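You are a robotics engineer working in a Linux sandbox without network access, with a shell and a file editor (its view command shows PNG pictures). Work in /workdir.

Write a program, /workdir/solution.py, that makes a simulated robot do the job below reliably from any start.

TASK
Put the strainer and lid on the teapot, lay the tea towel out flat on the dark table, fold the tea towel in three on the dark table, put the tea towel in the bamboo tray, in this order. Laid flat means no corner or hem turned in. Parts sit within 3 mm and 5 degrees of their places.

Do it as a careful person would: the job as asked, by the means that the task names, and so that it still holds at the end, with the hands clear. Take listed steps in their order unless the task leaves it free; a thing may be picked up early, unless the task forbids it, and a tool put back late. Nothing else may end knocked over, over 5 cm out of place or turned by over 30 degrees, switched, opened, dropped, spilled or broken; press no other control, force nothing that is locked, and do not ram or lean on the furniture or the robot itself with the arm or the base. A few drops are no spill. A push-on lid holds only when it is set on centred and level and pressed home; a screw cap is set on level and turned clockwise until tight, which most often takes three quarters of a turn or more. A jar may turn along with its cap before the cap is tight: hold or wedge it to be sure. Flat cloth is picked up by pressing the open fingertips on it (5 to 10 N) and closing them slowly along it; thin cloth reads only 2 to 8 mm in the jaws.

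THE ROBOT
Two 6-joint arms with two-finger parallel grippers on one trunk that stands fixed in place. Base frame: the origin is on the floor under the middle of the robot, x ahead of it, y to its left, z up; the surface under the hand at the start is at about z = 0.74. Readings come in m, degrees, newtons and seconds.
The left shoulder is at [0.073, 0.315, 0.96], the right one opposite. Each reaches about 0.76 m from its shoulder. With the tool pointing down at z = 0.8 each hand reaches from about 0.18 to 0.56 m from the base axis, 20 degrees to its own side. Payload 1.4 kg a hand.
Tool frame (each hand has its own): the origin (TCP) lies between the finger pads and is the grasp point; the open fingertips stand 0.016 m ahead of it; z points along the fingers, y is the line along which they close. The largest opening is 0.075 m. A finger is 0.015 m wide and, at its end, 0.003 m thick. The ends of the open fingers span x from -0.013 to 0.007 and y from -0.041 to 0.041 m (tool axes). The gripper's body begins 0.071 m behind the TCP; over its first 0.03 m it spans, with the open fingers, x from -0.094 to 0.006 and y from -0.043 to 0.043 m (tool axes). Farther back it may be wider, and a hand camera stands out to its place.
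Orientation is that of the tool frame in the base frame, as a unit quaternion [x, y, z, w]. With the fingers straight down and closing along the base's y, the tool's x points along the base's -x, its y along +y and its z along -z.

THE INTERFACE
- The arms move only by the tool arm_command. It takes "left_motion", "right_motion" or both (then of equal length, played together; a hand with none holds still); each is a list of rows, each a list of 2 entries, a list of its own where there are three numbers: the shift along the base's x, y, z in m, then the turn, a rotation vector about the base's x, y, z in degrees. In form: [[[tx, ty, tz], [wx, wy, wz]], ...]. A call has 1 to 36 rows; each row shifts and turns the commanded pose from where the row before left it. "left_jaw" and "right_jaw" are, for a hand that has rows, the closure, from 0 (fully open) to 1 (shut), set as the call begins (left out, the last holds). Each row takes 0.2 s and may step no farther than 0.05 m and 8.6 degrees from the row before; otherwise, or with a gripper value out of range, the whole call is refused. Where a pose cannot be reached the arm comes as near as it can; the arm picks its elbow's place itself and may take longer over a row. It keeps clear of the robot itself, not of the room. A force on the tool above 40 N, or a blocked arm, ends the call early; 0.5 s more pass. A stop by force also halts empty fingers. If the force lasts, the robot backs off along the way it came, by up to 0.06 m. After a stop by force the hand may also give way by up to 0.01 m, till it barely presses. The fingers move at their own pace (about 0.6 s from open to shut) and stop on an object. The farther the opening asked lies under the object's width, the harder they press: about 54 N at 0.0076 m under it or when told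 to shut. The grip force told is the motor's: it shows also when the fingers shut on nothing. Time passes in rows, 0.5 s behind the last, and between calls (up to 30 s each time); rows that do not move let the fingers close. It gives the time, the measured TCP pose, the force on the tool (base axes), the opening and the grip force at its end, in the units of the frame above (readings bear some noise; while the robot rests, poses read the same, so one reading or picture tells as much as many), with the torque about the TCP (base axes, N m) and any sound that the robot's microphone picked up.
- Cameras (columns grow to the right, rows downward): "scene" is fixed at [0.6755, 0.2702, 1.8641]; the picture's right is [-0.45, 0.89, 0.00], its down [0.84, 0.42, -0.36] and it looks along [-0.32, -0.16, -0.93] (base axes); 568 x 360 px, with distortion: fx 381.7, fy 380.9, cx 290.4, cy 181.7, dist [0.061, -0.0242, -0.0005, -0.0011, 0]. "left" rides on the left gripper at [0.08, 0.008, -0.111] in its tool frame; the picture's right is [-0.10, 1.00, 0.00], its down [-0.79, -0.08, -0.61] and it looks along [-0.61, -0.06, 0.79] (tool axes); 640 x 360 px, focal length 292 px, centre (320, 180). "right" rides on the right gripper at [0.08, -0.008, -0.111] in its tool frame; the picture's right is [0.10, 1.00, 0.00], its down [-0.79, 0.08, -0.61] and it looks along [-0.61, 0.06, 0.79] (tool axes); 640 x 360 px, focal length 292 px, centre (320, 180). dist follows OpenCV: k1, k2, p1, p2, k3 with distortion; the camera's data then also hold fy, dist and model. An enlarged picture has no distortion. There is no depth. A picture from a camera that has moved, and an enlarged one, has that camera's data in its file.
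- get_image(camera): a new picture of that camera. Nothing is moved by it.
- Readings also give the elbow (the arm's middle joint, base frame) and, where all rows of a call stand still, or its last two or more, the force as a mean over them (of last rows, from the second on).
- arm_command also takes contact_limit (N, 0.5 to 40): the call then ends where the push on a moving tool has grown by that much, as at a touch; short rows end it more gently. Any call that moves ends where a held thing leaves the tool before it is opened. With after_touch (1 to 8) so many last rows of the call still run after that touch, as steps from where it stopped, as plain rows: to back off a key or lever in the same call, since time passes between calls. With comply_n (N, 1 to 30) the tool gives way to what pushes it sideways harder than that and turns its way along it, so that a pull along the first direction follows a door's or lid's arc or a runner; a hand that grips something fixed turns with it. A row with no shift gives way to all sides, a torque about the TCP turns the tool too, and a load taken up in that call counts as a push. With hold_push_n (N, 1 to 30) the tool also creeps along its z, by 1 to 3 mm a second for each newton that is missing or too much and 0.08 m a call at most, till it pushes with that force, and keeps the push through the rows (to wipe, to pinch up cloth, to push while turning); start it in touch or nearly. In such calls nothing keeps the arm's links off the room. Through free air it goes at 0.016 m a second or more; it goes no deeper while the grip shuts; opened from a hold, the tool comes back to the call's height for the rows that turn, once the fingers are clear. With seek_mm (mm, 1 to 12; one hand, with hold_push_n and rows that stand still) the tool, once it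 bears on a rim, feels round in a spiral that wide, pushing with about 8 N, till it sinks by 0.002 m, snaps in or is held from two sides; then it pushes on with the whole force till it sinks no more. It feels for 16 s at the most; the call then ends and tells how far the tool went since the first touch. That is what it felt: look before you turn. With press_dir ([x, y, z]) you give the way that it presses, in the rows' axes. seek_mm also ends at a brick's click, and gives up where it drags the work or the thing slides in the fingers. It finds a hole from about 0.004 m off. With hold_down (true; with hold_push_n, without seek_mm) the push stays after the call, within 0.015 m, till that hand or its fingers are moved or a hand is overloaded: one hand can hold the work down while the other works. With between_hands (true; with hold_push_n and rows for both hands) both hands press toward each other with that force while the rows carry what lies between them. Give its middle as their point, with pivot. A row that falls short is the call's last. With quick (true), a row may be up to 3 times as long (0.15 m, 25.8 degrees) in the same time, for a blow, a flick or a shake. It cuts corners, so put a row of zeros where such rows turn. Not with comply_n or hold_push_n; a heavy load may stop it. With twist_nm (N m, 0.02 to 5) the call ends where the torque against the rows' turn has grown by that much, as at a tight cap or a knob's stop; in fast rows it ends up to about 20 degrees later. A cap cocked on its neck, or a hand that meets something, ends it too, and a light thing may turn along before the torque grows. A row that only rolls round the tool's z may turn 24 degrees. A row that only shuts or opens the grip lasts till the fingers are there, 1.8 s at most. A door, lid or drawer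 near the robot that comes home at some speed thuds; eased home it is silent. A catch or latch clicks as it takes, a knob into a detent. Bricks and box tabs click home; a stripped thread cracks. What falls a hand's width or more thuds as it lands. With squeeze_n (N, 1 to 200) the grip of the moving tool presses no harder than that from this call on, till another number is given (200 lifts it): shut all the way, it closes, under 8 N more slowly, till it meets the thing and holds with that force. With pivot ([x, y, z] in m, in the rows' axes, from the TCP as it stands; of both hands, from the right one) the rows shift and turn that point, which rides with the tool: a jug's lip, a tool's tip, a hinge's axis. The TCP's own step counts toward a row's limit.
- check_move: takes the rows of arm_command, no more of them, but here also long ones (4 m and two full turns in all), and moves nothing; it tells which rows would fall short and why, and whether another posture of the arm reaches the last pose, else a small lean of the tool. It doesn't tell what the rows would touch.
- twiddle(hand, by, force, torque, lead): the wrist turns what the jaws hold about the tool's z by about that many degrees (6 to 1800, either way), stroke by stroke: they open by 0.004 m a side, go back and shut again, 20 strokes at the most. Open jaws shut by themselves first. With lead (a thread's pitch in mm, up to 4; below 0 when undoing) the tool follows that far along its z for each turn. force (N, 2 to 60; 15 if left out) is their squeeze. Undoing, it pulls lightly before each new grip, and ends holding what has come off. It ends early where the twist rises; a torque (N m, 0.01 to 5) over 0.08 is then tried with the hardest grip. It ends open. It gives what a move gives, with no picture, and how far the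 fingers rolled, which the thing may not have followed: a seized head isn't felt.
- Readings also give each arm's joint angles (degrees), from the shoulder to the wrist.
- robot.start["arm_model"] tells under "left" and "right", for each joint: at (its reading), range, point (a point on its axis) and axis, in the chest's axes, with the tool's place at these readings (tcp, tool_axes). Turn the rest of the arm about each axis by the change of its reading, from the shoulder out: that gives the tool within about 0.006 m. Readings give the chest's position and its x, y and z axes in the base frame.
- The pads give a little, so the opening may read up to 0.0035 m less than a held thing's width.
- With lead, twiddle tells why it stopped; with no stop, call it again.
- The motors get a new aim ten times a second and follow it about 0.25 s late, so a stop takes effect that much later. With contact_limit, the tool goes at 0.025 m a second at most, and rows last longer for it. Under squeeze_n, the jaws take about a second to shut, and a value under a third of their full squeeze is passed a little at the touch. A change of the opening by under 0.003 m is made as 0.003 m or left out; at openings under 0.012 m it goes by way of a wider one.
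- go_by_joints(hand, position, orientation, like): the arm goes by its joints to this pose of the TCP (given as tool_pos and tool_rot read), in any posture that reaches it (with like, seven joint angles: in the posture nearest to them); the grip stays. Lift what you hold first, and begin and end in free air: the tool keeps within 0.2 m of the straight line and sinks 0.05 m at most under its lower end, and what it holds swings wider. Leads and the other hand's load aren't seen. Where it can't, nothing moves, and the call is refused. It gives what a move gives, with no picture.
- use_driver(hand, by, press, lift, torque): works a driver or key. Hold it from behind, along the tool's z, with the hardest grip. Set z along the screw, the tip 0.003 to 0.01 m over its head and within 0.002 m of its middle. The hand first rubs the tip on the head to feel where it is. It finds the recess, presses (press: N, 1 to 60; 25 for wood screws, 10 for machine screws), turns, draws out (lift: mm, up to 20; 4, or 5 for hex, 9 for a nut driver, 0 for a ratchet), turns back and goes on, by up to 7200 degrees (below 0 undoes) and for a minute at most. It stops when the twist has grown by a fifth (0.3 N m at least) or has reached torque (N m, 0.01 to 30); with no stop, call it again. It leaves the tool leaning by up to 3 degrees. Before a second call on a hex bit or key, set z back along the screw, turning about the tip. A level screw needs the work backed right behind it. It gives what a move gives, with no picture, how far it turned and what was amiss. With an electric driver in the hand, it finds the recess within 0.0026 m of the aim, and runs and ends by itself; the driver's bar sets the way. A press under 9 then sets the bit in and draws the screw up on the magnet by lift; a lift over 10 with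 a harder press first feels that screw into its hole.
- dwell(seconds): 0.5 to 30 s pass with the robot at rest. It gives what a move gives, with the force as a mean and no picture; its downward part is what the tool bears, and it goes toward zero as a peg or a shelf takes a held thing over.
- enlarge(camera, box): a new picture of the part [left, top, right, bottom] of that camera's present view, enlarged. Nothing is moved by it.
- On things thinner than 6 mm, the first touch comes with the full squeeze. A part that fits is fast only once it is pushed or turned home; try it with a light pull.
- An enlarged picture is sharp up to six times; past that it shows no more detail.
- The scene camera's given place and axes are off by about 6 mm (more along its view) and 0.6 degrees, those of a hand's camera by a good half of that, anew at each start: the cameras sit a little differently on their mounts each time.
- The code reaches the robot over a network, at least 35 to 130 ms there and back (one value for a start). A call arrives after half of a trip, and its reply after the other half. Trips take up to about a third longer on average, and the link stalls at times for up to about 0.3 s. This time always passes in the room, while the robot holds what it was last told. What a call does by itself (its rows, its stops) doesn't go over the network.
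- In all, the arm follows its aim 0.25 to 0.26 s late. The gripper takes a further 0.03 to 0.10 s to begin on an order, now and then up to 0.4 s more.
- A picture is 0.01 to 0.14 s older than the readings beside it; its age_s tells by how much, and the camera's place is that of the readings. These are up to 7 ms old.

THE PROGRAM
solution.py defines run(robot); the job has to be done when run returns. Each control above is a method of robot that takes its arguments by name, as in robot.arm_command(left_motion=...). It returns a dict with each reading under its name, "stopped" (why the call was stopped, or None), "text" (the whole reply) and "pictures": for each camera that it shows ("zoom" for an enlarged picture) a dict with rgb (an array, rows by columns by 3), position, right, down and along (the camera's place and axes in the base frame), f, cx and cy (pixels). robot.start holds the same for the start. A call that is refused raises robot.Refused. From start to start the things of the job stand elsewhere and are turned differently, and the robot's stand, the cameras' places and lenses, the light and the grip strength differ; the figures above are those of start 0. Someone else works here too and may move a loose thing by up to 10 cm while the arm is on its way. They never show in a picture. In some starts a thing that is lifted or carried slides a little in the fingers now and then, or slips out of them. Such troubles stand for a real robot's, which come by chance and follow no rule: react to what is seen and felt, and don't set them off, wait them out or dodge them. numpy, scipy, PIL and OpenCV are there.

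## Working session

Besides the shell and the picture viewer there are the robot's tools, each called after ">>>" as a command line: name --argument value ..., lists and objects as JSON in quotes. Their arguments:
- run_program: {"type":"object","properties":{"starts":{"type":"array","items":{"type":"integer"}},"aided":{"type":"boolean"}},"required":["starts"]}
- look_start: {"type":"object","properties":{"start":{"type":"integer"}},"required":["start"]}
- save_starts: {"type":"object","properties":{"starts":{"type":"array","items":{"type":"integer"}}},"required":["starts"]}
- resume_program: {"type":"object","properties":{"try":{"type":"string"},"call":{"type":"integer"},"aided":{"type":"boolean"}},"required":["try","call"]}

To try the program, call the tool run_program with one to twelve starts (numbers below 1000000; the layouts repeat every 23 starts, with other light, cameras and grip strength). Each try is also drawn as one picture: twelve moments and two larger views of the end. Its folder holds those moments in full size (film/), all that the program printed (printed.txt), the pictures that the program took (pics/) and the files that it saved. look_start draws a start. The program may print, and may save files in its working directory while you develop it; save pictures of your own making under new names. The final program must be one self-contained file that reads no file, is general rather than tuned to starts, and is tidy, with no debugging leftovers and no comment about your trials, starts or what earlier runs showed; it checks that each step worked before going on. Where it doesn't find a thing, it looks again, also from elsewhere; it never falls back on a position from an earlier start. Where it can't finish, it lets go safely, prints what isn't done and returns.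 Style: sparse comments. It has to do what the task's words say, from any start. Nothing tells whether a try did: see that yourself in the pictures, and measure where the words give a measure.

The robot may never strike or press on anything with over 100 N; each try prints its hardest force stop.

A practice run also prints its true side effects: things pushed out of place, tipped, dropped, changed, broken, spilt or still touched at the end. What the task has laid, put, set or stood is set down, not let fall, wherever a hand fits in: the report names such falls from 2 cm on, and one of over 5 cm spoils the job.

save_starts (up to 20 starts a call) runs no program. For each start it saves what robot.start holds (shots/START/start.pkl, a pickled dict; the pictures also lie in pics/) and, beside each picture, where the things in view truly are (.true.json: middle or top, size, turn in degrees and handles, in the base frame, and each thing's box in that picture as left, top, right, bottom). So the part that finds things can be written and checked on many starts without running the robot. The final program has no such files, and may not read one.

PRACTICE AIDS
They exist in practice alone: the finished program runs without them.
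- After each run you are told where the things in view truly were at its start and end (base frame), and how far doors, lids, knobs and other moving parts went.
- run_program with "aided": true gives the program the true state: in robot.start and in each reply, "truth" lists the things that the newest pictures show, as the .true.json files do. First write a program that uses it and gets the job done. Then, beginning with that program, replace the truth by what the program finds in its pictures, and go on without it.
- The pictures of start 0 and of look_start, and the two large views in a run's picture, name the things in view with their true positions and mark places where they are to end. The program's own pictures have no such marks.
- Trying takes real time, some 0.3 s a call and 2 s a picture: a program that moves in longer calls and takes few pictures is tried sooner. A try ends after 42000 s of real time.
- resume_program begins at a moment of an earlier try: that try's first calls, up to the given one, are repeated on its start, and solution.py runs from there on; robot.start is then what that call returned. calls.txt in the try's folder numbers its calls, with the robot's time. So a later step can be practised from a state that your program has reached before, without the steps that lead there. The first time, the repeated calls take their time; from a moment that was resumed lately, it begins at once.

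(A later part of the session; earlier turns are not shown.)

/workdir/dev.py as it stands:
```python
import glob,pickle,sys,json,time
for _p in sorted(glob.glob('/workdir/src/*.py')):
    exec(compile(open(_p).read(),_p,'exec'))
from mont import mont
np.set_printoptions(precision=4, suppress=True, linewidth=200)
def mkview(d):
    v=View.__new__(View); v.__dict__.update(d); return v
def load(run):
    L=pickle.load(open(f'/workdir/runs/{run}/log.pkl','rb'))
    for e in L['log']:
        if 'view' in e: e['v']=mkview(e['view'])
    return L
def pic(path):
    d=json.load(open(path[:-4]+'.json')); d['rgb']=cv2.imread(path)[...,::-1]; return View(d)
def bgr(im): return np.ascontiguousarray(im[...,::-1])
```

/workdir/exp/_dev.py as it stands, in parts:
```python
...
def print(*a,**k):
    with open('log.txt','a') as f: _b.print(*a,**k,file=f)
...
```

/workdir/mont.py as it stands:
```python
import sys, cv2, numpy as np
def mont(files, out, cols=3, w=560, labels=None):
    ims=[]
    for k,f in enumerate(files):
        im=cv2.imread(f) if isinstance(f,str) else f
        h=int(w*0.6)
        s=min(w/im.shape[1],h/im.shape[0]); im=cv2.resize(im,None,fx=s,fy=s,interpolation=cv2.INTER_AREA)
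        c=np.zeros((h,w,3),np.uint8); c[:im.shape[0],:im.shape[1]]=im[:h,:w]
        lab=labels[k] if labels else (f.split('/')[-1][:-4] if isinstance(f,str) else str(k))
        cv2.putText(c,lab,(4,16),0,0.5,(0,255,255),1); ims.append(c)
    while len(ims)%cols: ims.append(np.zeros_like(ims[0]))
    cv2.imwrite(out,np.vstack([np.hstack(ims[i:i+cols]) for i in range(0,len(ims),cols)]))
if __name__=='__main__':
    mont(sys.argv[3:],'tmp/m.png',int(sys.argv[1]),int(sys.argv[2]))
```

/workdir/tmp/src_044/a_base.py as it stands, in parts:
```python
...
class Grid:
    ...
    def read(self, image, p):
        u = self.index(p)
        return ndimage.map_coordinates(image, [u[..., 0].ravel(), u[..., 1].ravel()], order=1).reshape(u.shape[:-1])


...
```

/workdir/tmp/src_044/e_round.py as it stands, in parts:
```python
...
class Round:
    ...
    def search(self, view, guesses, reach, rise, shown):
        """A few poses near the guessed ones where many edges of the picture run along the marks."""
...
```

```bash
cd /workdir; cat src/e_shape.py src/z_run.py; cat exp/e26.py; cat exp/_dev.py
```

```text
Corner = collections.namedtuple("Corner", "tip inward trust flat layer", defaults=[0])


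class Shape:
    """The towel as seen from above: its outline, and the corners that stick out."""

    WIDTH, PERIOD, STRIPE = 0.291, 0.0424, 0.0175

    def __init__(self, view, grid):
        self.grid = grid
        points = grid.points(TABLE + 0.003)
        colours = Colours(view.rgb, 0.6)
        blue = view.sample(morph(colours.blue, cv2.MORPH_OPEN, 1).astype(np.float32), points) > 0.5
        near = cv2.distanceTransform((~blue).astype(np.uint8), cv2.DIST_L2, 5) * grid.cell < 0.017
        pale = view.sample(white_or_blue(colours).astype(np.float32), points) > 0.5
        parts = blobs(morph(morph(near & pale, cv2.MORPH_OPEN, 1), cv2.MORPH_CLOSE, 2))
        self.mask = ndimage.binary_fill_holes(parts[0]) if parts else np.zeros(grid.shape, bool)
        self.area = self.mask.sum() * grid.cell ** 2
        if not parts:
            return
        warm = view.sample(colours.warm, points)
        white, dark = np.percentile(warm[self.mask], [88, 6])
        self.dye = np.clip((white - warm) / (white - dark), 0, 1).astype(np.float32)
        contour = cv2.findContours(self.mask.astype(np.uint8), cv2.RETR_EXTERNAL, cv2.CHAIN_APPROX_NONE)[0][0]
        self.outline = grid.place(contour[:, 0, ::-1])
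        self.hull = self.outline[cv2.convexHull(self.outline.astype(np.float32), returnPoints=False)[:, 0]]
        self.cells = grid.place(np.argwhere(self.mask))
        self.middle = self.cells.mean(0)

    def about(self, point, radius):
        return self.cells[norm(self.cells - point) < radius]

    def weave(self, t):
        return np.clip(0.5 + (self.STRIPE / 2 - abs(t % self.PERIOD - self.PERIOD / 2)) / 0.004, 0, 1) / 2

    def likeness(self, tip, inward):
        """How well a free corner of the woven pattern fits near a tip (0 to 1), with its place and bisector."""
        ab = Grid([-0.0051, -0.0051], [0.035, 0.035], 0.0026).points()[..., :2].reshape(-1, 2) + 0.0012
        inside = ab.min(1) > 0
        dye = self.weave(ab).sum(1)
        weight = np.exp(-norm(ab) / 0.02)
        cover = blur(self.mask, 0.7)

        def misfit(v):
            hems = heading(v[..., 2:4]) * v[..., 4:6, None]
            p = v[..., None, :2] / 1000 + ab @ hems
            seen = self.grid.read(cover, p)
            wrong = np.where(inside, seen * (2 * (self.grid.read(self.dye, p) - dye)) ** 2 + (1 - seen) ** 2, seen ** 2)
            warp = ((v[..., 3] - v[..., 2] - 90) / 130) ** 2 + 0.5 * ((v[..., 4:6] - 1) ** 2).sum(-1)
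            return np.minimum(wrong, 1) @ weight / weight.sum() + warp

        best = np.r_[tip * 1000, bearing(inward) - 45, bearing(inward) + 45, 1, 1]
        spread = np.array([3, 3, 18, 18, 0.08, 0.08])
        draw = np.random.default_rng(0)
        for _ in range(9):
            trials = best + draw.normal(size=(150, 6)) * spread
            elite = trials[np.argsort(misfit(trials))[:12]]
            best, spread = elite.mean(0), 0.5 * elite.std(0) + 0.45 * spread
        return 1 - float(misfit(best)), best[:2] / 1000, heading(best[2:4].mean())

    def share(self, radius):
        """For each point of the outline, the part of a disc about it that is cloth."""
        kernel = disc(int(radius / self.grid.cell)).astype(np.float32)
        return self.grid.read(cv2.filter2D(self.mask.astype(np.float32), -1, kernel / kernel.sum()), self.outline)

    def corners(self):
        """Points that stick out, each with the way into the cloth and the chance that it is a true corner."""
        wide, close = self.share(0.016), self.share(0.006)
        found = []
        for k in np.argsort(wide):
            tip = self.outline[k]
            around = norm(self.outline - tip) < 0.008
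            if wide[k] > 0.43 or wide[k] > wide[around].min() or any(norm(tip - c.tip) < 0.016 for c in found):
                continue
            inward = unit(self.about(tip, 0.03).mean(0) - tip)
            like, place, bisector = self.likeness(tip, inward)
            like -= 0.6 * max(0, close[around].min() - 0.36)
            white = 1 - np.clip(2 * self.grid.read(self.dye, self.about(tip, 0.008)).mean(), 0, 1)
            narrow = np.clip((0.3 - len(self.about(tip, 0.04)) * self.grid.cell ** 2 / (np.pi * 0.04 ** 2)) / 0.15, 0, 1)
            trust = max(np.clip((like - 0.78) / 0.18, 0, 1), 0.1 + (0.2 + 0.45 * white) * narrow)
            found.append(Corner(place, bisector, trust, True) if like > 0.9 else Corner(tip, inward, trust, False))
        return found and self.layered(found)

    def hemmed(self, a, b):
        """Whether one straight hem runs between two corners, of which at least one lies flat."""
        gaps = norm(np.linspace(a.tip, b.tip, 20)[:, None] - self.outline[::2]).min(1)
        along = unit(b.tip - a.tip)
        square = all(abs(abs(c.inward @ along) - 0.7) < 0.2 for c in (a, b) if c.flat)
        return (a.flat or b.flat) and square and gaps.max() < 0.015

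    def behind(self, left, right):
        """How far each cell lies on the robot's side of the line between two hands' corners."""
        return (self.cells - left.tip) @ left_of(unit(left.tip - right.tip))

    def threads(self, along, within=True):
        """The weave on top as a complex number: four times its angle from a line, and how orderly it is."""
        inside = within & morph(self.mask, cv2.MORPH_ERODE, 4)
        slope = np.tensordot([1, 1j], np.gradient(blur(self.dye, 1.5)), 1)[inside] / complex(*along)
        return (slope ** 4 / (abs(slope) ** 2 + 1e-9)).sum() / ((abs(slope) ** 2).sum() + 1e-9)

    def twist(self, a, b):
        """How far the weave on top, well inside a short hem, is turned from that hem; 180 is the most."""
        along = unit(b.tip - a.tip)
        probe = a.tip + 0.2 * along + 0.17 * left_of(along) * np.sign(left_of(along) @ (self.middle - a.tip))
        return abs(np.angle(self.threads(along, norm(self.grid.points()[..., :2] - probe) < 0.04), deg=True))

    def layered(self, corners):
        """The corners as they are judged together; on cloth folded from corner to corner, the other two get their layer."""
        ends = max(itertools.product(corners, repeat=2), key=lambda pair: norm(pair[0].tip - pair[1].tip))
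        span, across = norm(ends[0].tip - ends[1].tip), left_of(unit(ends[0].tip - ends[1].tip))
        across = across * np.sign(across @ (self.middle - ends[0].tip))
        overhang = ((self.cells - ends[0].tip) @ across < -0.04).sum() * self.grid.cell ** 2
        if span < 0.4 or not 0.048 < self.area < 0.095 or overhang > 0.004:
            return [c._replace(trust=max(c.trust, 0.8)) if any(norm(c.tip - d.tip) > 0.44 for d in corners) else c for c in corners]
        found, peaks = [], {}
        for c in corners:
            near, far = sorted(ends, key=lambda end: norm(c.tip - end.tip))
            gap, height = norm(c.tip - near.tip), (c.tip - near.tip) @ across
            if gap < 0.05:
                found.append(c._replace(trust=max(c.trust, 0.3 if gap else np.interp(span, [0.4, 0.46], [0.5, 0.95]))))
            elif c.flat or height > 0.13 and norm(c.tip - far.tip) > 0.34:
                peak = c._replace(trust=max(c.trust, np.interp(height, [0.13, 0.21], [0.2, 0.8])))
                peaks.setdefault(near is ends[0], []).append((peak, self.twist(near, peak)))
        peaks = [max(side, key=lambda peak: peak[0].trust) for side in peaks.values()]
        limit = np.mean([twist for _, twist in peaks]) if len(peaks) == 2 and min(c.trust for c, _ in peaks) > 0.5 else 42
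        return found + [c._replace(layer=1 if twist < limit else -1) for c, twist in peaks]

    def top_side(self, left, right):
        """Seen from a fold between two corners: 1 if the upper layer's short hem is, or will be, on the left, -1 on the right, else 0."""
        behind = self.behind(left, right)
        if min(behind.max(), -behind.min()) > 0.13:
            far = self.cells[behind.argmin()]
            return int(np.sign(norm(far - right.tip) - norm(far - left.tip)))
        side = left_of(self.middle - (left.tip + right.tip) / 2)
        return int(np.sign(sum(c.trust * c.layer * np.sign(side @ (c.tip - self.middle)) for c in self.corners)))

    def extreme(self, direction):
        return self.hull[np.argmax(self.hull @ direction)]

    def ends(self, axis):
        """The left and the right corner at the end to which the axis points."""
        return {h: self.extreme(axis + SIDE[h] * left_of(axis) * np.sign(axis[0])) for h in HANDS}

    def far_hem(self, axis):
        """The middle of the hem to which the axis points and the way along it; the left arm may hide its left end."""
        left, right = self.ends(axis).values()
        if abs(norm(left - right) - self.WIDTH) < 0.015:
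            return (left + right) / 2, unit(left - right)
        ring = self.outline[abs(norm(self.outline - right) - 0.7 * norm(left - right)) < 0.003]
        across = unit(max(ring, key=axis.dot) - right)
        return right + self.WIDTH / 2 * across, across

    def near_corners(self):
        axis = self.box()[1]
        return {h: Corner(tip, unit(axis - SIDE[h] * left_of(axis)), 1, True) for h, tip in self.ends(-axis).items()}

    def frame(self):
        """The corners of the tightest rectangle, each with the way inward."""
        middle, axis, length, width = self.box()
        sides = [(a * axis, b * left_of(axis)) for a in (1, -1) for b in (1, -1)]
        return [(middle + (a * length + b * width) / 2, -unit(a + b)) for a, b in sides]

    def box_corners(self):
        return [Corner(self.outline[norm(self.outline - p).argmin()], inward, 0.6, False) for p, inward in self.frame()]

    def flat(self):
        """Whether the cloth has its full size and its pale border all round, with no dark square at a turned-in edge."""
        _, _, length, width = self.box()
        full = max(0.114, 0.965 * cv2.contourArea(self.hull.astype(np.float32)))
        if self.area < full or not (0.4 < length < 0.445 and 0.28 < width < 0.325):
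            return False
        dark = (self.dye > 0.8) & self.mask & ~morph(self.mask, cv2.MORPH_ERODE, 5)
        if cv2.boxFilter(dark.astype(np.float32), -1, (25, 25), normalize=False).max() > 5:
            return False
        return all(norm(self.outline - p).min() < 0.022 or any(c.flat and norm(c.tip - p) < 0.035 for c in self.corners)
                   for p, _ in self.frame())

    def box(self):
        """The tightest rectangle round the cloth: middle, long axis, length and width."""
        middle, size, angle = cv2.minAreaRect(self.hull.astype(np.float32))
        axis = heading(angle if size[0] > size[1] else angle + 90)
        return np.array(middle), axis * np.sign(axis[0]), max(size), min(size)


def look_round(rig, room):
    """Surveys the table, with the hands in other places until the teapot and the tray are both seen."""
    for way in range(6):
        rig.rise(way)
        room.survey(rig.look("scene"))
        if room.pot is not None and room.tray is not None:
            return
    raise Failure("the teapot or the tray is not to be seen")


def run(robot):
    rig, room = Rig(robot), Room()
    planner = Planner(rig, room)
    teapot, towel = Teapot(rig, room, planner), Towel(rig, room, planner)
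    try:
        look_round(rig, room)
        rig.calibrate()
        teapot.close()
        towel.finish(1800)
        if not teapot.still_closed():
            teapot.close()
            planner.park()
        print("Done: the teapot is closed and the folded tea towel lies in the tray.")
    except (Failure, Mishap, robot.Refused) as reason:
        with contextlib.suppress(Mishap, robot.Refused):
            teapot.put_down()
            towel.put_down()
        undone = [f"put the {part.name} on the teapot" for part in teapot.PARTS if part.name not in teapot.placed]
        print(f"Stopped: {str(reason) or 'a move went wrong'}. Not done:", "; ".join(undone + list(towel.STEPS[towel.stage:])))
limit(1800); go_on(260)
for _n in ('lay_end','lay_peaks','scoop','nudge'): _trace(Towel,_n)
_lp=Towel.lay_peaks
def _klp(T,span,top): print('    TOP',top); return _lp(T,span,top)
Towel.lay_peaks=_klp
_wid=widened
def widened(v,o,s):
    w=_wid(v,o,s); keep(_RIG[0],'peek',o); e=_last(); e['cut']=e['view']; e['view']=dict(w.__dict__); print('    PEEK'); return w
run=guarded(_run)

Rig.force=lambda s,h:np.array(s.state.get(h+'_mean force') or s.state[h+'_wrist_force'])
import time as _time, json as _json, pickle as _pk, builtins as _b
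np.set_printoptions(precision=4, suppress=True, linewidth=200)
_T0=_time.time(); _LOG=[]; _RIG=[]
def print(*a,**k):
    with open('log.txt','a') as f: _b.print(*a,**k,file=f)
def truth(rig,name,reply=None):
    for t in (reply or rig.state).get('truth',[]):
        if t['name']==name: return t
def keep(rig,tag,view,**extra):
    _LOG.append(dict(tag=tag,view=dict(view.__dict__),t=rig.state['t'],call=rig.calls,**extra)); return view
def dump(robot): _pk.dump(dict(log=_LOG,start={k:v for k,v in robot.start.items() if k!='pictures'}),open('log.pkl','wb'))
def rep(rig,tag,hands=HANDS):
    s=rig.state
    print(f"[{tag}] t={s['t']} {(s['stopped'] or '')[:70]}", *[f"| {h[0]}: {rig.tip(h).round(3)} F={rig.force(h).round(0)} w={rig.width(h)*1000:.1f}" for h in hands])
def tow(t):
    if t: print('    truth',np.round(t['own_corners'],3).tolist(),'open',t['lies_open'],'top',t['top_z'])
_call=Rig.call
def _counted(self,name,**a):
    self.calls=getattr(self,'calls',0)+1
    if not _RIG: _RIG.append(self)
    t0=self.state['t']; r=_call(self,name,**a); self.last=r
    if name=='arm_command':
        with open('moves.txt','a') as f:
            hs=[h for h in HANDS if h+'_motion' in a]
            _b.print(self.calls,f"t={r['t']:.0f} n={len(a[hs[0]+'_motion'])}",*[f"| {h[0]} tip={self.tip(h).round(3)} lag={((self.aim[h][0]+np.sum([x[0] for x in a[h+'_motion']],0)-self.reading(h)[0])*1000).round(0)} z={self.rot(h)[:,2].round(1)} F={self.force(h).round(0)} w={self.width(h)*1000:.1f}/{r[h+'_gripper_force']:.0f}" for h in hs],'STOP '+r['stopped'] if r['stopped'] else '',*['!!'+l for l in r['text'].split('\n') if 'out of reach' in l or 'leant' in l or 'thud' in l],file=f)
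    return r
Rig.call=_counted
def _snap(T,tag):
    rig=T.rig; p=np.mean([rig.tip(h) for h in T.grips],0)
    pts=np.array([[p[0]+a,p[1]+b,z] for a in(-.15,.15) for b in(-.22,.22) for z in(TABLE,p[2])])
    keep(rig,'~'+tag,rig.close_up('scene',pts)); rep(rig,tag,list(T.grips))
    if tag in('low','pinched'): hand_pics(T,tag)
Towel.snap=_snap
_look=Towel.look
def _klook(T):
    cu=T.rig.close_up; rig=T.rig
    def f(*a):
        v=cu(*a)
        if a[0]!='scene': return v
        keep(rig,'held' if T.grips else 'look',v,truth=truth(rig,'tea towel',rig.last),room={k:v for k,v in T.room.__dict__.items() if k!='cloth'}); return v
    rig.close_up=f
    try: s=_look(T)
    finally: del rig.close_up
    if s:
        fl=s.flat(); print(f"LOOK {sum(e['tag']=='look' for e in _LOG)-1}{'h' if T.grips else ''} t={rig.state['t']:.0f} real={_time.time()-_T0:.0f} call={rig.calls} area={s.area:.3f} box={np.round(s.box()[2:],3)} flat={fl}",'ready' if s.area>.11 and T.lies_ready(s) else ''); tow([e for e in _LOG if 'room' in e][-1]['truth'])
    return s
Towel.look=_klook
def _trace(cls,name,after=None,show=lambda r:r):
    f=getattr(cls,name)
    def g(self,*a,**k):
        n=len(_LOG)
        try: r=f(self,*a,**k)
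        except Mishap:
            print('  ',name,'MISHAP t',self.rig.state['t']); raise
        print('  ',name,'->',show(r),'t',self.rig.state['t'])
        if cls is Towel and name not in('choose','stretch','pinch','spread'):
            for e in [e for e in _LOG[:n] if e['tag']=='look'][-1:]: e['did']=e.get('did','')+name+' '
        if after: after(self,r)
        return r
    setattr(cls,name,g)
def _note(T,pick): _last()['pick']={h:tuple(c) for h,c in pick.items()}
_trace(Towel,'choose',_note,lambda r:{h[0]:(c.tip.round(2),round(float(c.trust),2),c.flat) for h,c in r.items()})
_trace(Towel,'stretch',show=lambda r:round(r,3))
for _n in ('lay_flat','lay','trail_out','fold','stow','put_down'): _trace(Towel,_n)
_jaws=Rig.jaws
def _kjaws(rig,c,**k):
    z0={h:(rig.tip(h)[2],rig.force(h)[2],np.degrees(np.arccos(-rig.rot(h)[2,2])),rig.width(h)) for h in c}
    r=_jaws(rig,c,**k)
    for h in c:
        if c[h]==1: print('    SHUT',h[0],'z=%.3f F=%.0f lean=%.0f open=%.0f'%(*z0[h][:3],z0[h][3]*1000),'w=%.1f'%(rig.width(h)*1000),getattr(rig,'kind',{}).get(h,''))
    return r
Rig.jaws=_kjaws
_rng=np.random.default_rng(int(_time.time()*1e3)%100000)
def _last(): return ([e for e in _LOG if e['tag']=='look'] or [{}])[-1]
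def _variant(T,name,options):
    k=int(_rng.integers(len(options))); _last().setdefault('variant',{})[name]=k; print('    VARIANT',name,k); return options[k]
Towel.variant=_variant
_press=Towel.press
def _kpress(T,spots,*a):
    T.rig.kind={}
    for h,s in spots.items():
        c=T.corners[h]; kind=(round(float(norm(s[0]-c.tip))*1000),round(float(np.degrees(np.arccos(min(1,abs(s[1]@c.inward)))))),s[2],bool(c.flat))
        T.rig.kind[h]=kind; _last().setdefault('kinds',{}).setdefault(h,[]).append(kind)
    return _press(T,spots,*a)
Towel.press=_kpress
def hand_pics(T,tag):
    for h in T.grips: keep(T.rig,'hand'+tag,T.rig.look(h,[160,90,480,270]),hand=h)
_find=Round.find
def _kfind(self,view,middle,*a,least=0.38,**k):
    r=_find(self,view,middle,*a,least=-1,**k); n=[x for x in ('POT','BELLY','FLANGE','STRAINER','LID','FALLEN_STRAINER','FALLEN_LID') if globals()[x] is self][0]
    print('      find',n,((r.middle-middle)*1000).round(1),np.degrees(r.axis[:2]).round(1),round(r.share,2),'' if r.share>least else 'NONE')
    if _RIG and r.share<least+.05 and sum(e['tag']==n for e in _LOG)<12: keep(_RIG[0],n,view,middle=middle,args=(a,k))
    return r if r.share>least else None
Round.find=_kfind
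def tr(rig,tag):
    if 'truth' in rig.robot.start:
        r=rig.call('get_image',camera='scene')
        print('   TEA',tag,'t',rig.state['t'],*[(t['name'][-4:],t['centre'],t['tilt']) for t in r.get('truth',[]) if t['name'] in('teapot','tea strainer','teapot lid')])
for _n in ('take','align','insert','move_aside','locate','set_upright','put_down','still_closed','check'): _trace(Teapot,_n)
_trace(Teapot,'swing',show=lambda r:(r[1][:,2].round(2),r[2].round(2),r[3][:,2].round(2)))
_trace(Teapot,'set_down',lambda K,r:tr(K.rig,'down'))
_poses=Round.poses
def _kposes(self,view,guesses,*a):
    r=_poses(self,view,guesses,*a); print('      poses',[(round(f.share,2),f.middle.round(3),f.axis.round(2)) for f in r[:2]])
    if _RIG and sum(e['tag']=='poses' for e in _LOG)<14: keep(_RIG[0],'poses',view,fits=[tuple(f) for f in r],lid=self is FALLEN_LID,truth=_RIG[0].last.get('truth'))
    return r
Round.poses=_kposes
_trace(Teapot,'put_on',lambda K,r:tr(K.rig,'put'))
_trace(Teapot,'survey',lambda K,r:(print('    ',K.room.parts,K.room.pot),tr(K.rig,'survey')))
_run=run
def guarded(f):
    def run(robot):
        import traceback
        try: f(robot)
        except BaseException: print(traceback.format_exc())
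        finally: dump(robot)
    return run
def limit(seconds):
    f=Towel.finish; Towel.finish=lambda T,s:f(T,seconds-T.rig.state['t'])
def go_on(seconds):
    """dev only: bounded teapot time, then the towel anyway"""
    loc=Teapot.locate; cl=Teapot.close
    def l(K,*a):
        if K.rig.state['t']>seconds and len(K.placed)<2: raise Failure('teapot time')
        return loc(K,*a)
    def c(K):
        try: cl(K)
        except Failure as e:
            print('TEAPOT FAILED',e); K.put_down(); K.rig.jaws({'left':0},squeeze_n=200); K.still_closed=lambda:True
    Teapot.locate=l; Teapot.close=c
```

```bash
cd /workdir; cat t101.py; python3 t101.py 044 && ls -la tmp/m.png; grep -h -A0 "SHUT r" runs/044_start397/log.txt | tail -8
```

```text
# hand pictures of scoops
from dev import *
import glob
ims=[]
for run in sorted(sum((glob.glob(f'runs/{r}_start*') for r in sys.argv[1].split(',')),[])):
    if len(sys.argv)>2 and run.split('start')[1] not in sys.argv[2:]: continue
    ws=[l.split('w=')[-1].strip() for l in open(run+'/log.txt') if l.startswith('[pinched]')]
    L=[e for e in load(run[5:])['log'] if e['tag']=='handpinched']
    for e,w in zip(L,ws):
        im=cv2.resize(np.ascontiguousarray(bgr(e['v'].rgb)),(320,180),interpolation=cv2.INTER_AREA); cv2.putText(im,run[-3:]+' '+w,(3,14),0,0.55,(0,255,255),2); ims.append(im)
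N=6; cv2.imwrite('tmp/m.png',np.vstack([np.hstack((ims[i:i+N]+[0*ims[0]]*N)[:N]) for i in range(0,len(ims),N)]))
-rw-r--r-- 1 agent agent 2098066 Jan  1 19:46 tmp/m.png
    SHUT r z=0.737 F=11 lean=11 open=38 w=1.9 (15, 90, 0.5, True)
--
    SHUT r z=0.737 F=9 lean=2 open=38 w=0.0 (15, 90, 0.5, False)
    SHUT r z=0.738 F=7 lean=2 open=45 w=1.7 (27, 90, 0.4, False)
--
    SHUT r z=0.737 F=10 lean=11 open=38 w=2.8 (15, 90, 0.5, False)
--
    SHUT r z=0.737 F=9 lean=2 open=37 w=2.4 (15, 90, 0.5, False)
```

View /workdir/tmp/m.png

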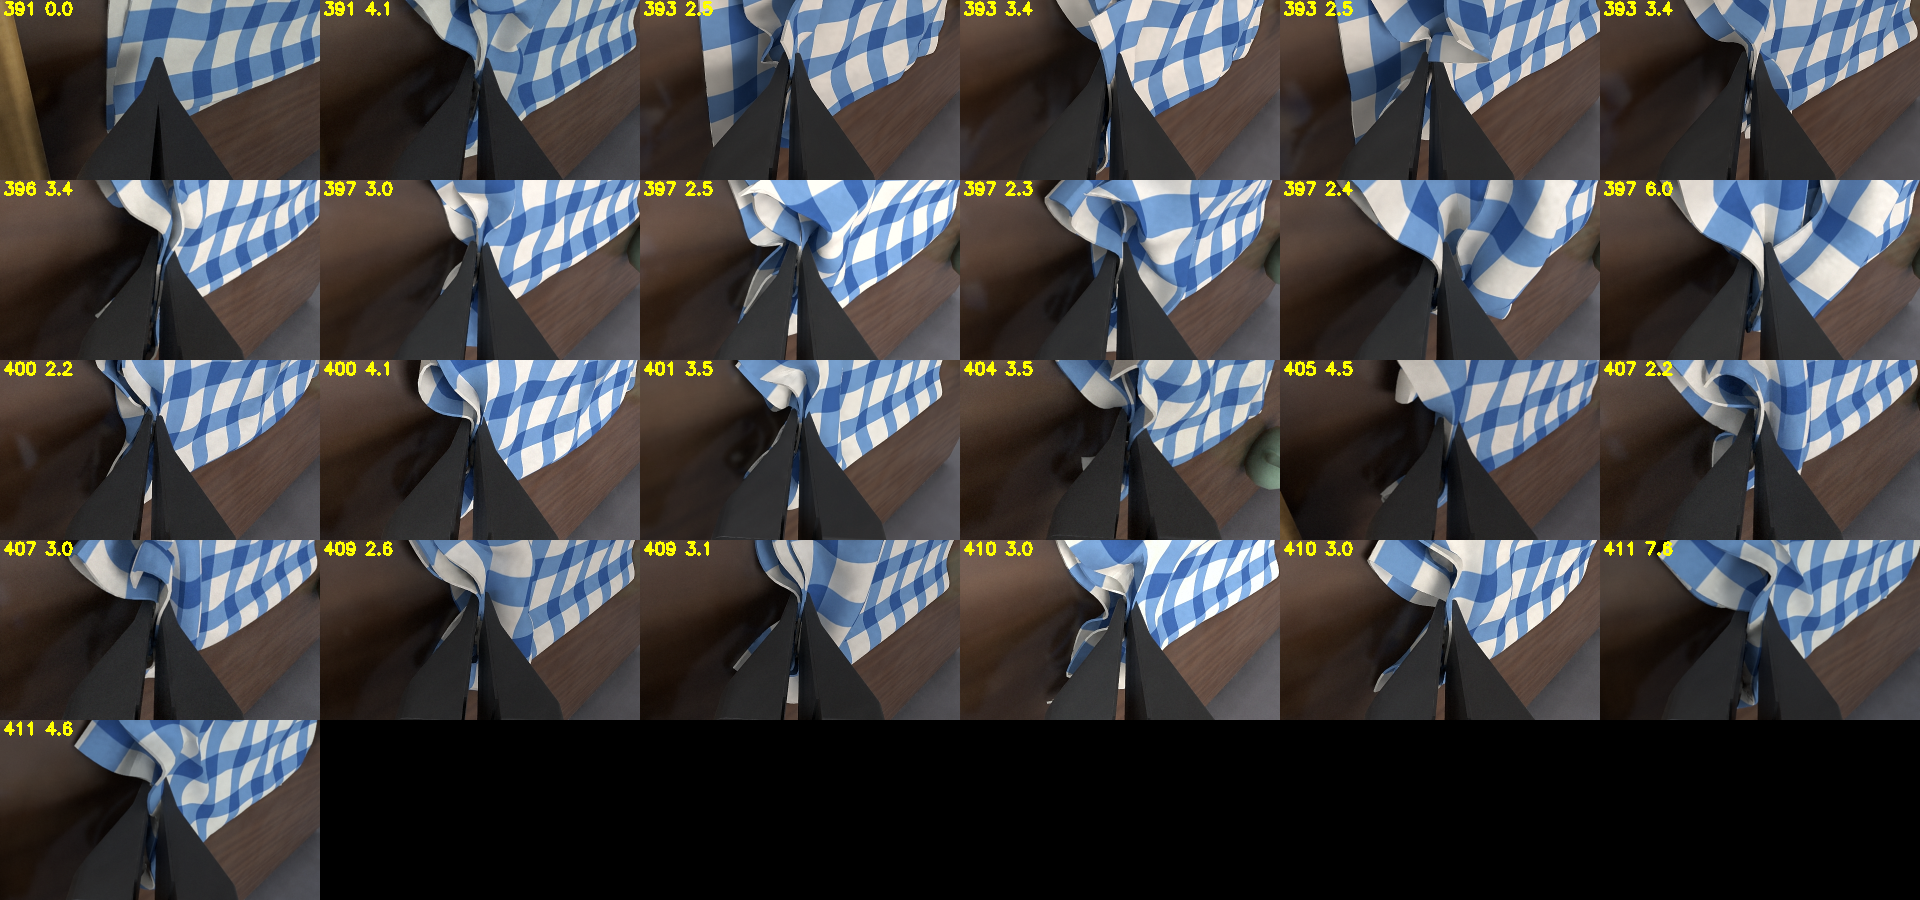

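```bash
cd /workdir; for s in 393 397 410; do echo == $s; grep -n -B1 -A2 "^\[pinched\]" runs/044_start$s/log.txt | cut -c1-200; done; python3 - <<'E'
from dev import *
L=load('044_start397')['log']
print([(i,e['tag']) for i,e in enumerate(L) if e['tag'] not in ('look',)][:80])
e=[e for e in L if e['tag']=='look'][3]; print(e['truth'])
E
```

```text
== 393
95-    SHUT r z=0.762 F=4 lean=45 open=60 w=2.5 (15, 90, 0.5, True)
96:[pinched] t=293.0  | r: [ 0.422 -0.01   0.755] F=[-1. -1.  2.] w=2.5
97-   scoop -> False t 297.2
98-   stow -> None t 297.2
--
101-    SHUT r z=0.763 F=2 lean=46 open=60 w=3.4 (15, 90, 0.5, True)
102:[pinched] t=313.0  | r: [ 0.411 -0.04   0.756] F=[-2. -2.  2.] w=3.4
103-   scoop -> True t 313.0
104-[hung] t=320.8  | r: [ 0.662 -0.399  1.047] F=[-1.  0. -1.] w=3.4
--
161-    SHUT r z=0.762 F=7 lean=44 open=60 w=2.5 (15, 90, 0.5, True)
162:[pinched] t=602.8  | r: [ 0.431 -0.071  0.753] F=[-0. -1.  3.] w=2.5
163-   scoop -> False t 607.0
164-   stow -> None t 607.0
--
167-    SHUT r z=0.763 F=2 lean=43 open=60 w=3.4 (15, 90, 0.5, True)
168:[pinched] t=622.3  | r: [ 0.417 -0.108  0.757] F=[-2. -1.  2.] w=3.4
169-   scoop -> True t 622.3
170-[hung] t=629.9  | r: [ 0.651 -0.383  1.048] F=[-1.  1. -0.] w=3.4
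== 397
87-    SHUT r z=0.759 F=5 lean=43 open=60 w=3.0 (15, 90, 0.5, True)
88:[pinched] t=224.0  | r: [ 0.442 -0.117  0.748] F=[ 1. -1.  2.] w=3.0
89-   scoop -> True t 224.0
90-[hung] t=231.8  | r: [ 0.601 -0.437  1.046] F=[-3.  2. -1.] w=2.9
--
203-    SHUT r z=0.760 F=9 lean=43 open=60 w=2.5 (15, 90, 0.5, True)
204:[pinched] t=764.5  | r: [ 0.435 -0.195  0.749] F=[-2. -2.  5.] w=2.5
205-   scoop -> False t 768.8
206-   stow -> None t 768.8
--
209-    SHUT r z=0.760 F=8 lean=43 open=60 w=2.3 (15, 90, 0.5, True)
210:[pinched] t=784.4  | r: [ 0.425 -0.207  0.747] F=[ 0. -1.  2.] w=2.3
211-   scoop -> False t 788.6
212-   stow -> None t 788.6
--
215-    SHUT r z=0.760 F=9 lean=43 open=60 w=2.4 (15, 90, 0.5, True)
216:[pinched] t=807.9  | r: [ 0.449 -0.222  0.744] F=[ 0. -1.  3.] w=2.4
217-   scoop -> False t 812.1
218-   stow -> None t 812.1
--
221-    SHUT r z=0.760 F=8 lean=43 open=60 w=6.0 (15, 90, 0.5, True)
222:[pinched] t=827.2  | r: [ 0.444 -0.238  0.747] F=[ 1. -1.  2.] w=6.0
223-   scoop -> True t 827.2
224-[hung] t=834.8  | r: [ 0.603 -0.435  1.045] F=[-1.  1. -1.] w=2.6
== 410
155-    SHUT r z=0.759 F=4 lean=45 open=60 w=3.0 (15, 90, 0.5, True)
156:[pinched] t=499.9  | r: [ 0.413 -0.084  0.753] F=[-0. -1.  2.] w=3.0
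157-   scoop -> True t 499.9
158-[hung] t=506.9  | r: [ 0.601 -0.327  1.047] F=[-2.  1. -1.] w=2.5
--
257-    SHUT r z=0.759 F=5 lean=45 open=60 w=3.0 (17, 65, 0.5, True)
258:[pinched] t=972.9  | r: [ 0.41  -0.1    0.751] F=[-1. -1.  2.] w=3.0
259-   scoop -> True t 972.9
260-[hung] t=980.0  | r: [ 0.603 -0.331  1.051] F=[-3.  1. -2.] w=3.0
[(4, 'peek'), (5, 'held'), (7, '~pinched'), (8, 'handpinched'), (9, '~hung'), (13, 'peek'), (15, 'peek'), (17, 'peek'), (25, 'peek'), (28, 'peek'), (29, 'held'), (31, '~pinched'), (32, 'handpinched'), (34, '~pinched'), (35, 'handpinched'), (37, '~pinched'), (38, 'handpinched'), (40, '~pinched'), (41, 'handpinched'), (42, '~hung'), (50, 'peek'), (53, 'peek'), (61, 'peek'), (64, 'peek'), (68, 'peek'), (71, 'peek')]
{'name': 'tea towel', 'centre': [0.55, -0.051, 0.741], 'corners': [[0.34, -0.198, 0.742], [0.754, -0.198, 0.741], [0.76, 0.095, 0.741], [0.35, 0.095, 0.741]], 'top_z': 0.749, 'own_corners': [[0.76, 0.095, 0.741], [0.754, -0.198, 0.741], [0.34, -0.198, 0.742], [0.35, 0.095, 0.741]], 'lies_open': 0.98}
```

```bash
cd /workdir; cat > t110.py <<'E'
# scene views: strip before, pinched, hung, result for accepted scoops
from dev import *
import glob
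rows=[]
for run in sorted(sum((glob.glob(f'runs/{r}_start*') for r in sys.argv[1].split(',')),[])):
    if len(sys.argv)>2 and run.split('start')[1] not in sys.argv[2:]: continue
    L=load(run[5:])['log']
    for i,e in enumerate(L):
        if e['tag']=='~hung':
            before=[x for x in L[:i] if x['tag']=='look'][-1]; pin=[x for x in L[:i] if x['tag']=='~pinched'][-1]; hp=[x for x in L[:i] if x['tag']=='handpinched'][-1]
            after=([x for x in L[i:] if x['tag']=='look'] or [before])[0]
            ims=[cv2.resize(np.ascontiguousarray(bgr(x['v'].rgb)),(384,240),interpolation=cv2.INTER_AREA) for x in (before,pin,hp,e,after)]
            cv2.putText(ims[0],run[-3:],(3,16),0,0.6,(0,255,255),2); rows.append(np.hstack(ims))
cv2.imwrite('tmp/m.png',np.vstack(rows))
E
python3 t110.py 044 393 397 410
```

```text
(no output)
```

View /workdir/tmp/m.png

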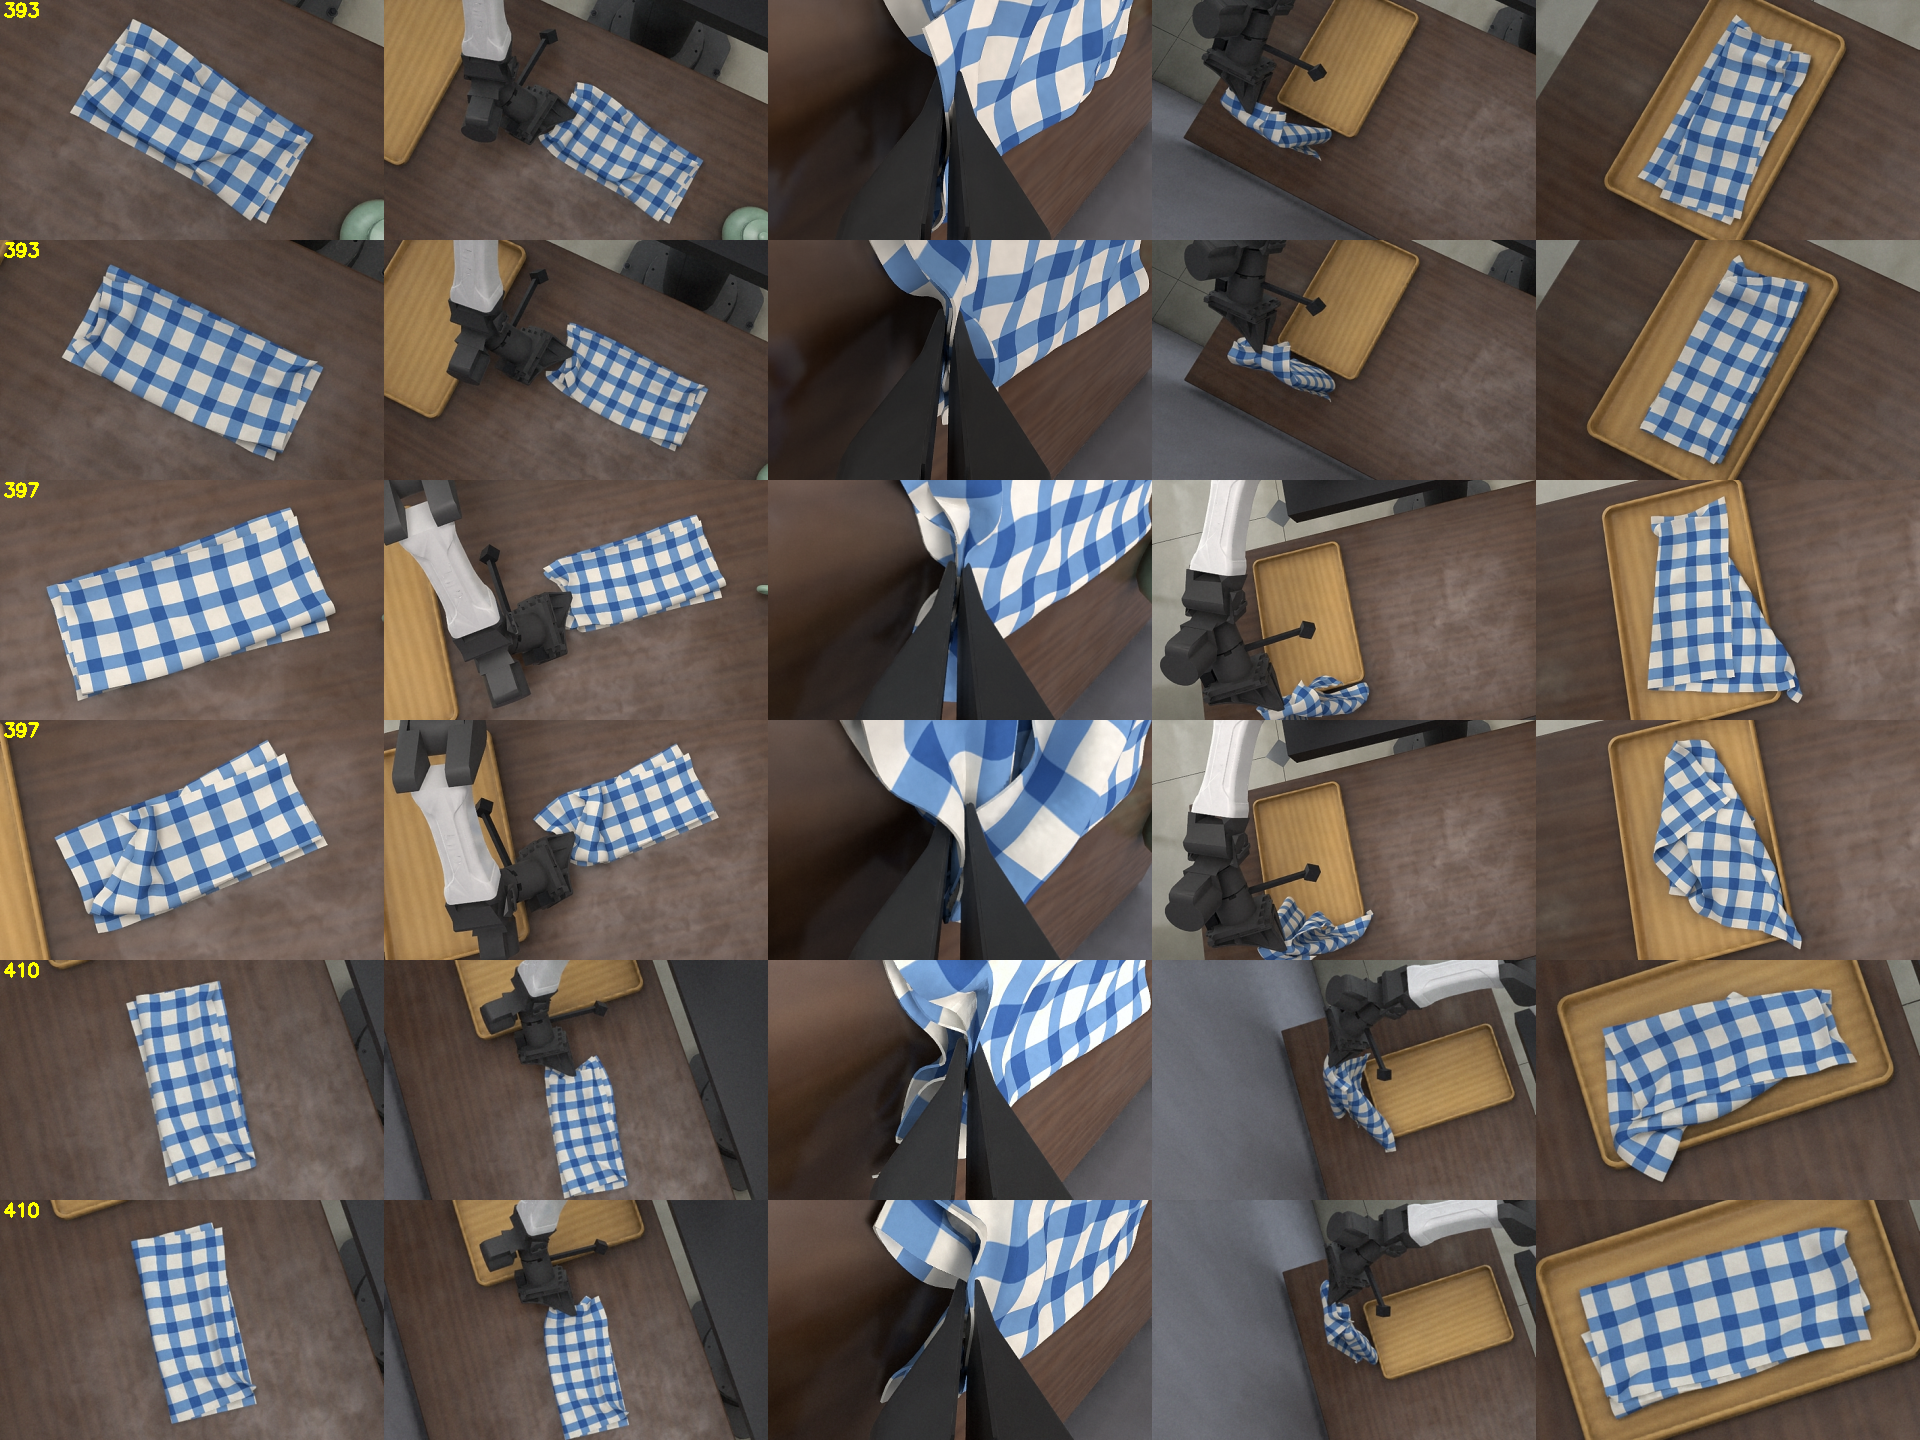

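```bash
cd /workdir; cat > t111.py <<'E'
import glob,re,sys
for run in sorted(sum((glob.glob(f'runs/{r}_start*') for r in sys.argv[1].split(',')),[])):
    try: L=open(run+'/log.txt').read().split('\n')
    except: continue
    out=[]
    for i,l in enumerate(L):
        if l.startswith('[pinched]'):
            s=re.search(r'z=(\S+) F=(\S+) lean=(\S+) .*w=(\S+)',L[i-1]); 
            if not s: continue
            nxt=L[i+1:i+9]; hung=[x for x in nxt[:3] if x.startswith('[hung]')]
            look=[j for j,x in enumerate(nxt) if x.startswith('LOOK')]
            box=re.search(r'area=(\S+) box=\[(.*?)\]',nxt[look[0]]).groups() if look else ''
            out.append(f"F{s[2]} w{s[4]}"+(f">{hung[0].split('w=')[-1]} {box}" if hung else f" x{box[1] if box else ''}"))
    if out: print(run[5:],' | '.join(out))
E
python3 t111.py 031,032,039,040,041,042,043,044
```

```text
031_start323 F5 w4.4>4.2 
031_start325 F6 w4.2>4.2 ('0.041', '0.305 0.147')
031_start328 F4 w3.8>3.8 ('0.043', '0.308 0.154')
031_start335 F4 w6.6>4.2 ('0.045', '0.309 0.155')
032_start322 F3 w4.4>4.4 ('0.044', '0.314 0.15 ')
032_start326 F4 w4.2>4.2 ('0.042', '0.304 0.148')
032_start351 F4 w2.7>2.7 ('0.046', '0.336 0.206')
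032_start353 F3 w4.2>4.2 ('0.041', '0.308 0.146')
032_start356 F5 w4.2>4.0 ('0.041', '0.301 0.147')
032_start366 F1 w1.8 x0.306 0.145 | F0 w2.0 x0.297 0.144 | F4 w4.5>4.5 ('0.038', '0.294 0.157')
039_start326 F1 w2.0 x0.305 0.149 | F2 w2.3 x
043_start369 F9 w3.2>3.2 ('0.038', '0.293 0.143')
043_start371 F8 w8.8>3.9 ('0.042', '0.311 0.154')
043_start372 F5 w2.3 x0.304 0.148 | F5 w3.1 x0.297 0.148 | F5 w2.7 x0.293 0.148 | F8 w2.3 x0.293 0.148 | F0 w2.0>2.0 ('0.043', '0.317 0.204') | F2 w9.4>8.2 ('0.045', '0.355 0.222')
043_start375 F6 w2.9 x0.306 0.151 | F7 w3.2>3.2 ('0.043', '0.311 0.153')
043_start376 F8 w1.3 x0.302 0.162 | F7 w0.0 x0.298 0.16  | F6 w1.7 x0.3   0.157 | F6 w1.9 x0.296 0.158 | F3 w2.5>2.5 ('0.041', '0.31 0.15')
043_start379 F5 w4.2>3.9 ('0.044', '0.309 0.155')
043_start383 F8 w4.4>4.0 ('0.043', '0.309 0.146')
043_start385 F8 w2.1 x0.305 0.144 | F4 w1.6 x0.309 0.148 | F6 w0.0 x0.301 0.143 | F7 w3.1 x0.297 0.144 | F8 w3.9>3.9 ('0.040', '0.297 0.157')
043_start388 F7 w2.4 x0.305 0.149 | F7 w2.2 x0.296 0.149 | F5 w0.0 x0.27 0.15 | F6 w0.0 x0.275 0.149 | F5 w0.0 x0.28  0.149 | F4 w0.0 x0.252 0.149 | F3 w4.6>4.3 ('0.042', '0.308 0.148')
043_start389 F6 w2.9 x0.303 0.146 | F8 w4.3>4.2 ('0.043', '0.303 0.153')
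043_start390 F8 w2.6 x0.298 0.149 | F7 w2.3 x0.305 0.149 | F6 w2.9 x0.306 0.149 | F3 w3.1 x0.299 0.149 | F4 w2.9>2.9 ('0.042', '0.307 0.15 ')
044_start391 F-1 w0.0 x0.305 0.153 | F5 w4.1>3.7 ('0.042', '0.303 0.152')
044_start393 F4 w2.5 x0.299 0.158 | F2 w3.4>3.4 ('0.046', '0.308 0.172') | F7 w2.5 x0.303 0.139 | F2 w3.4>3.4 ('0.039', '0.305 0.136')
044_start396 F6 w3.4>3.4 ('0.040', '0.302 0.14 ')
044_start397 F5 w3.0>2.9 ('0.048', '0.35  0.227') | F9 w2.5 x0.299 0.149 | F8 w2.3 x0.296 0.149 | F9 w2.4 x0.296 0.149 | F8 w6.0>2.6 ('0.039', '0.382 0.162')
044_start400 F7 w2.2 x0.308 0.152 | F7 w4.1>3.7 ('0.044', '0.318 0.157')
044_start401 F8 w3.5>3.2 ('0.041', '0.306 0.149')
044_start404 F4 w3.5>3.5 ('0.042', '0.299 0.15 ')
044_start405 F2 w4.5>4.5 ('0.045', '0.306 0.156')
044_start407 F3 w2.2 x0.301 0.135 | F3 w3.0>3.0 ('0.040', '0.301 0.143')
044_start409 F6 w2.6 x0.305 0.138 | F5 w3.1>3.1 ('0.044', '0.31  0.151')
044_start410 F4 w3.0>2.5 ('0.042', '0.311 0.209') | F5 w3.0>3.0 ('0.041', '0.303 0.15 ')
044_start411 F6 w7.6 x0.302 0.147 | F6 w4.6>4.4 ('0.044', '0.307 0.162')
```

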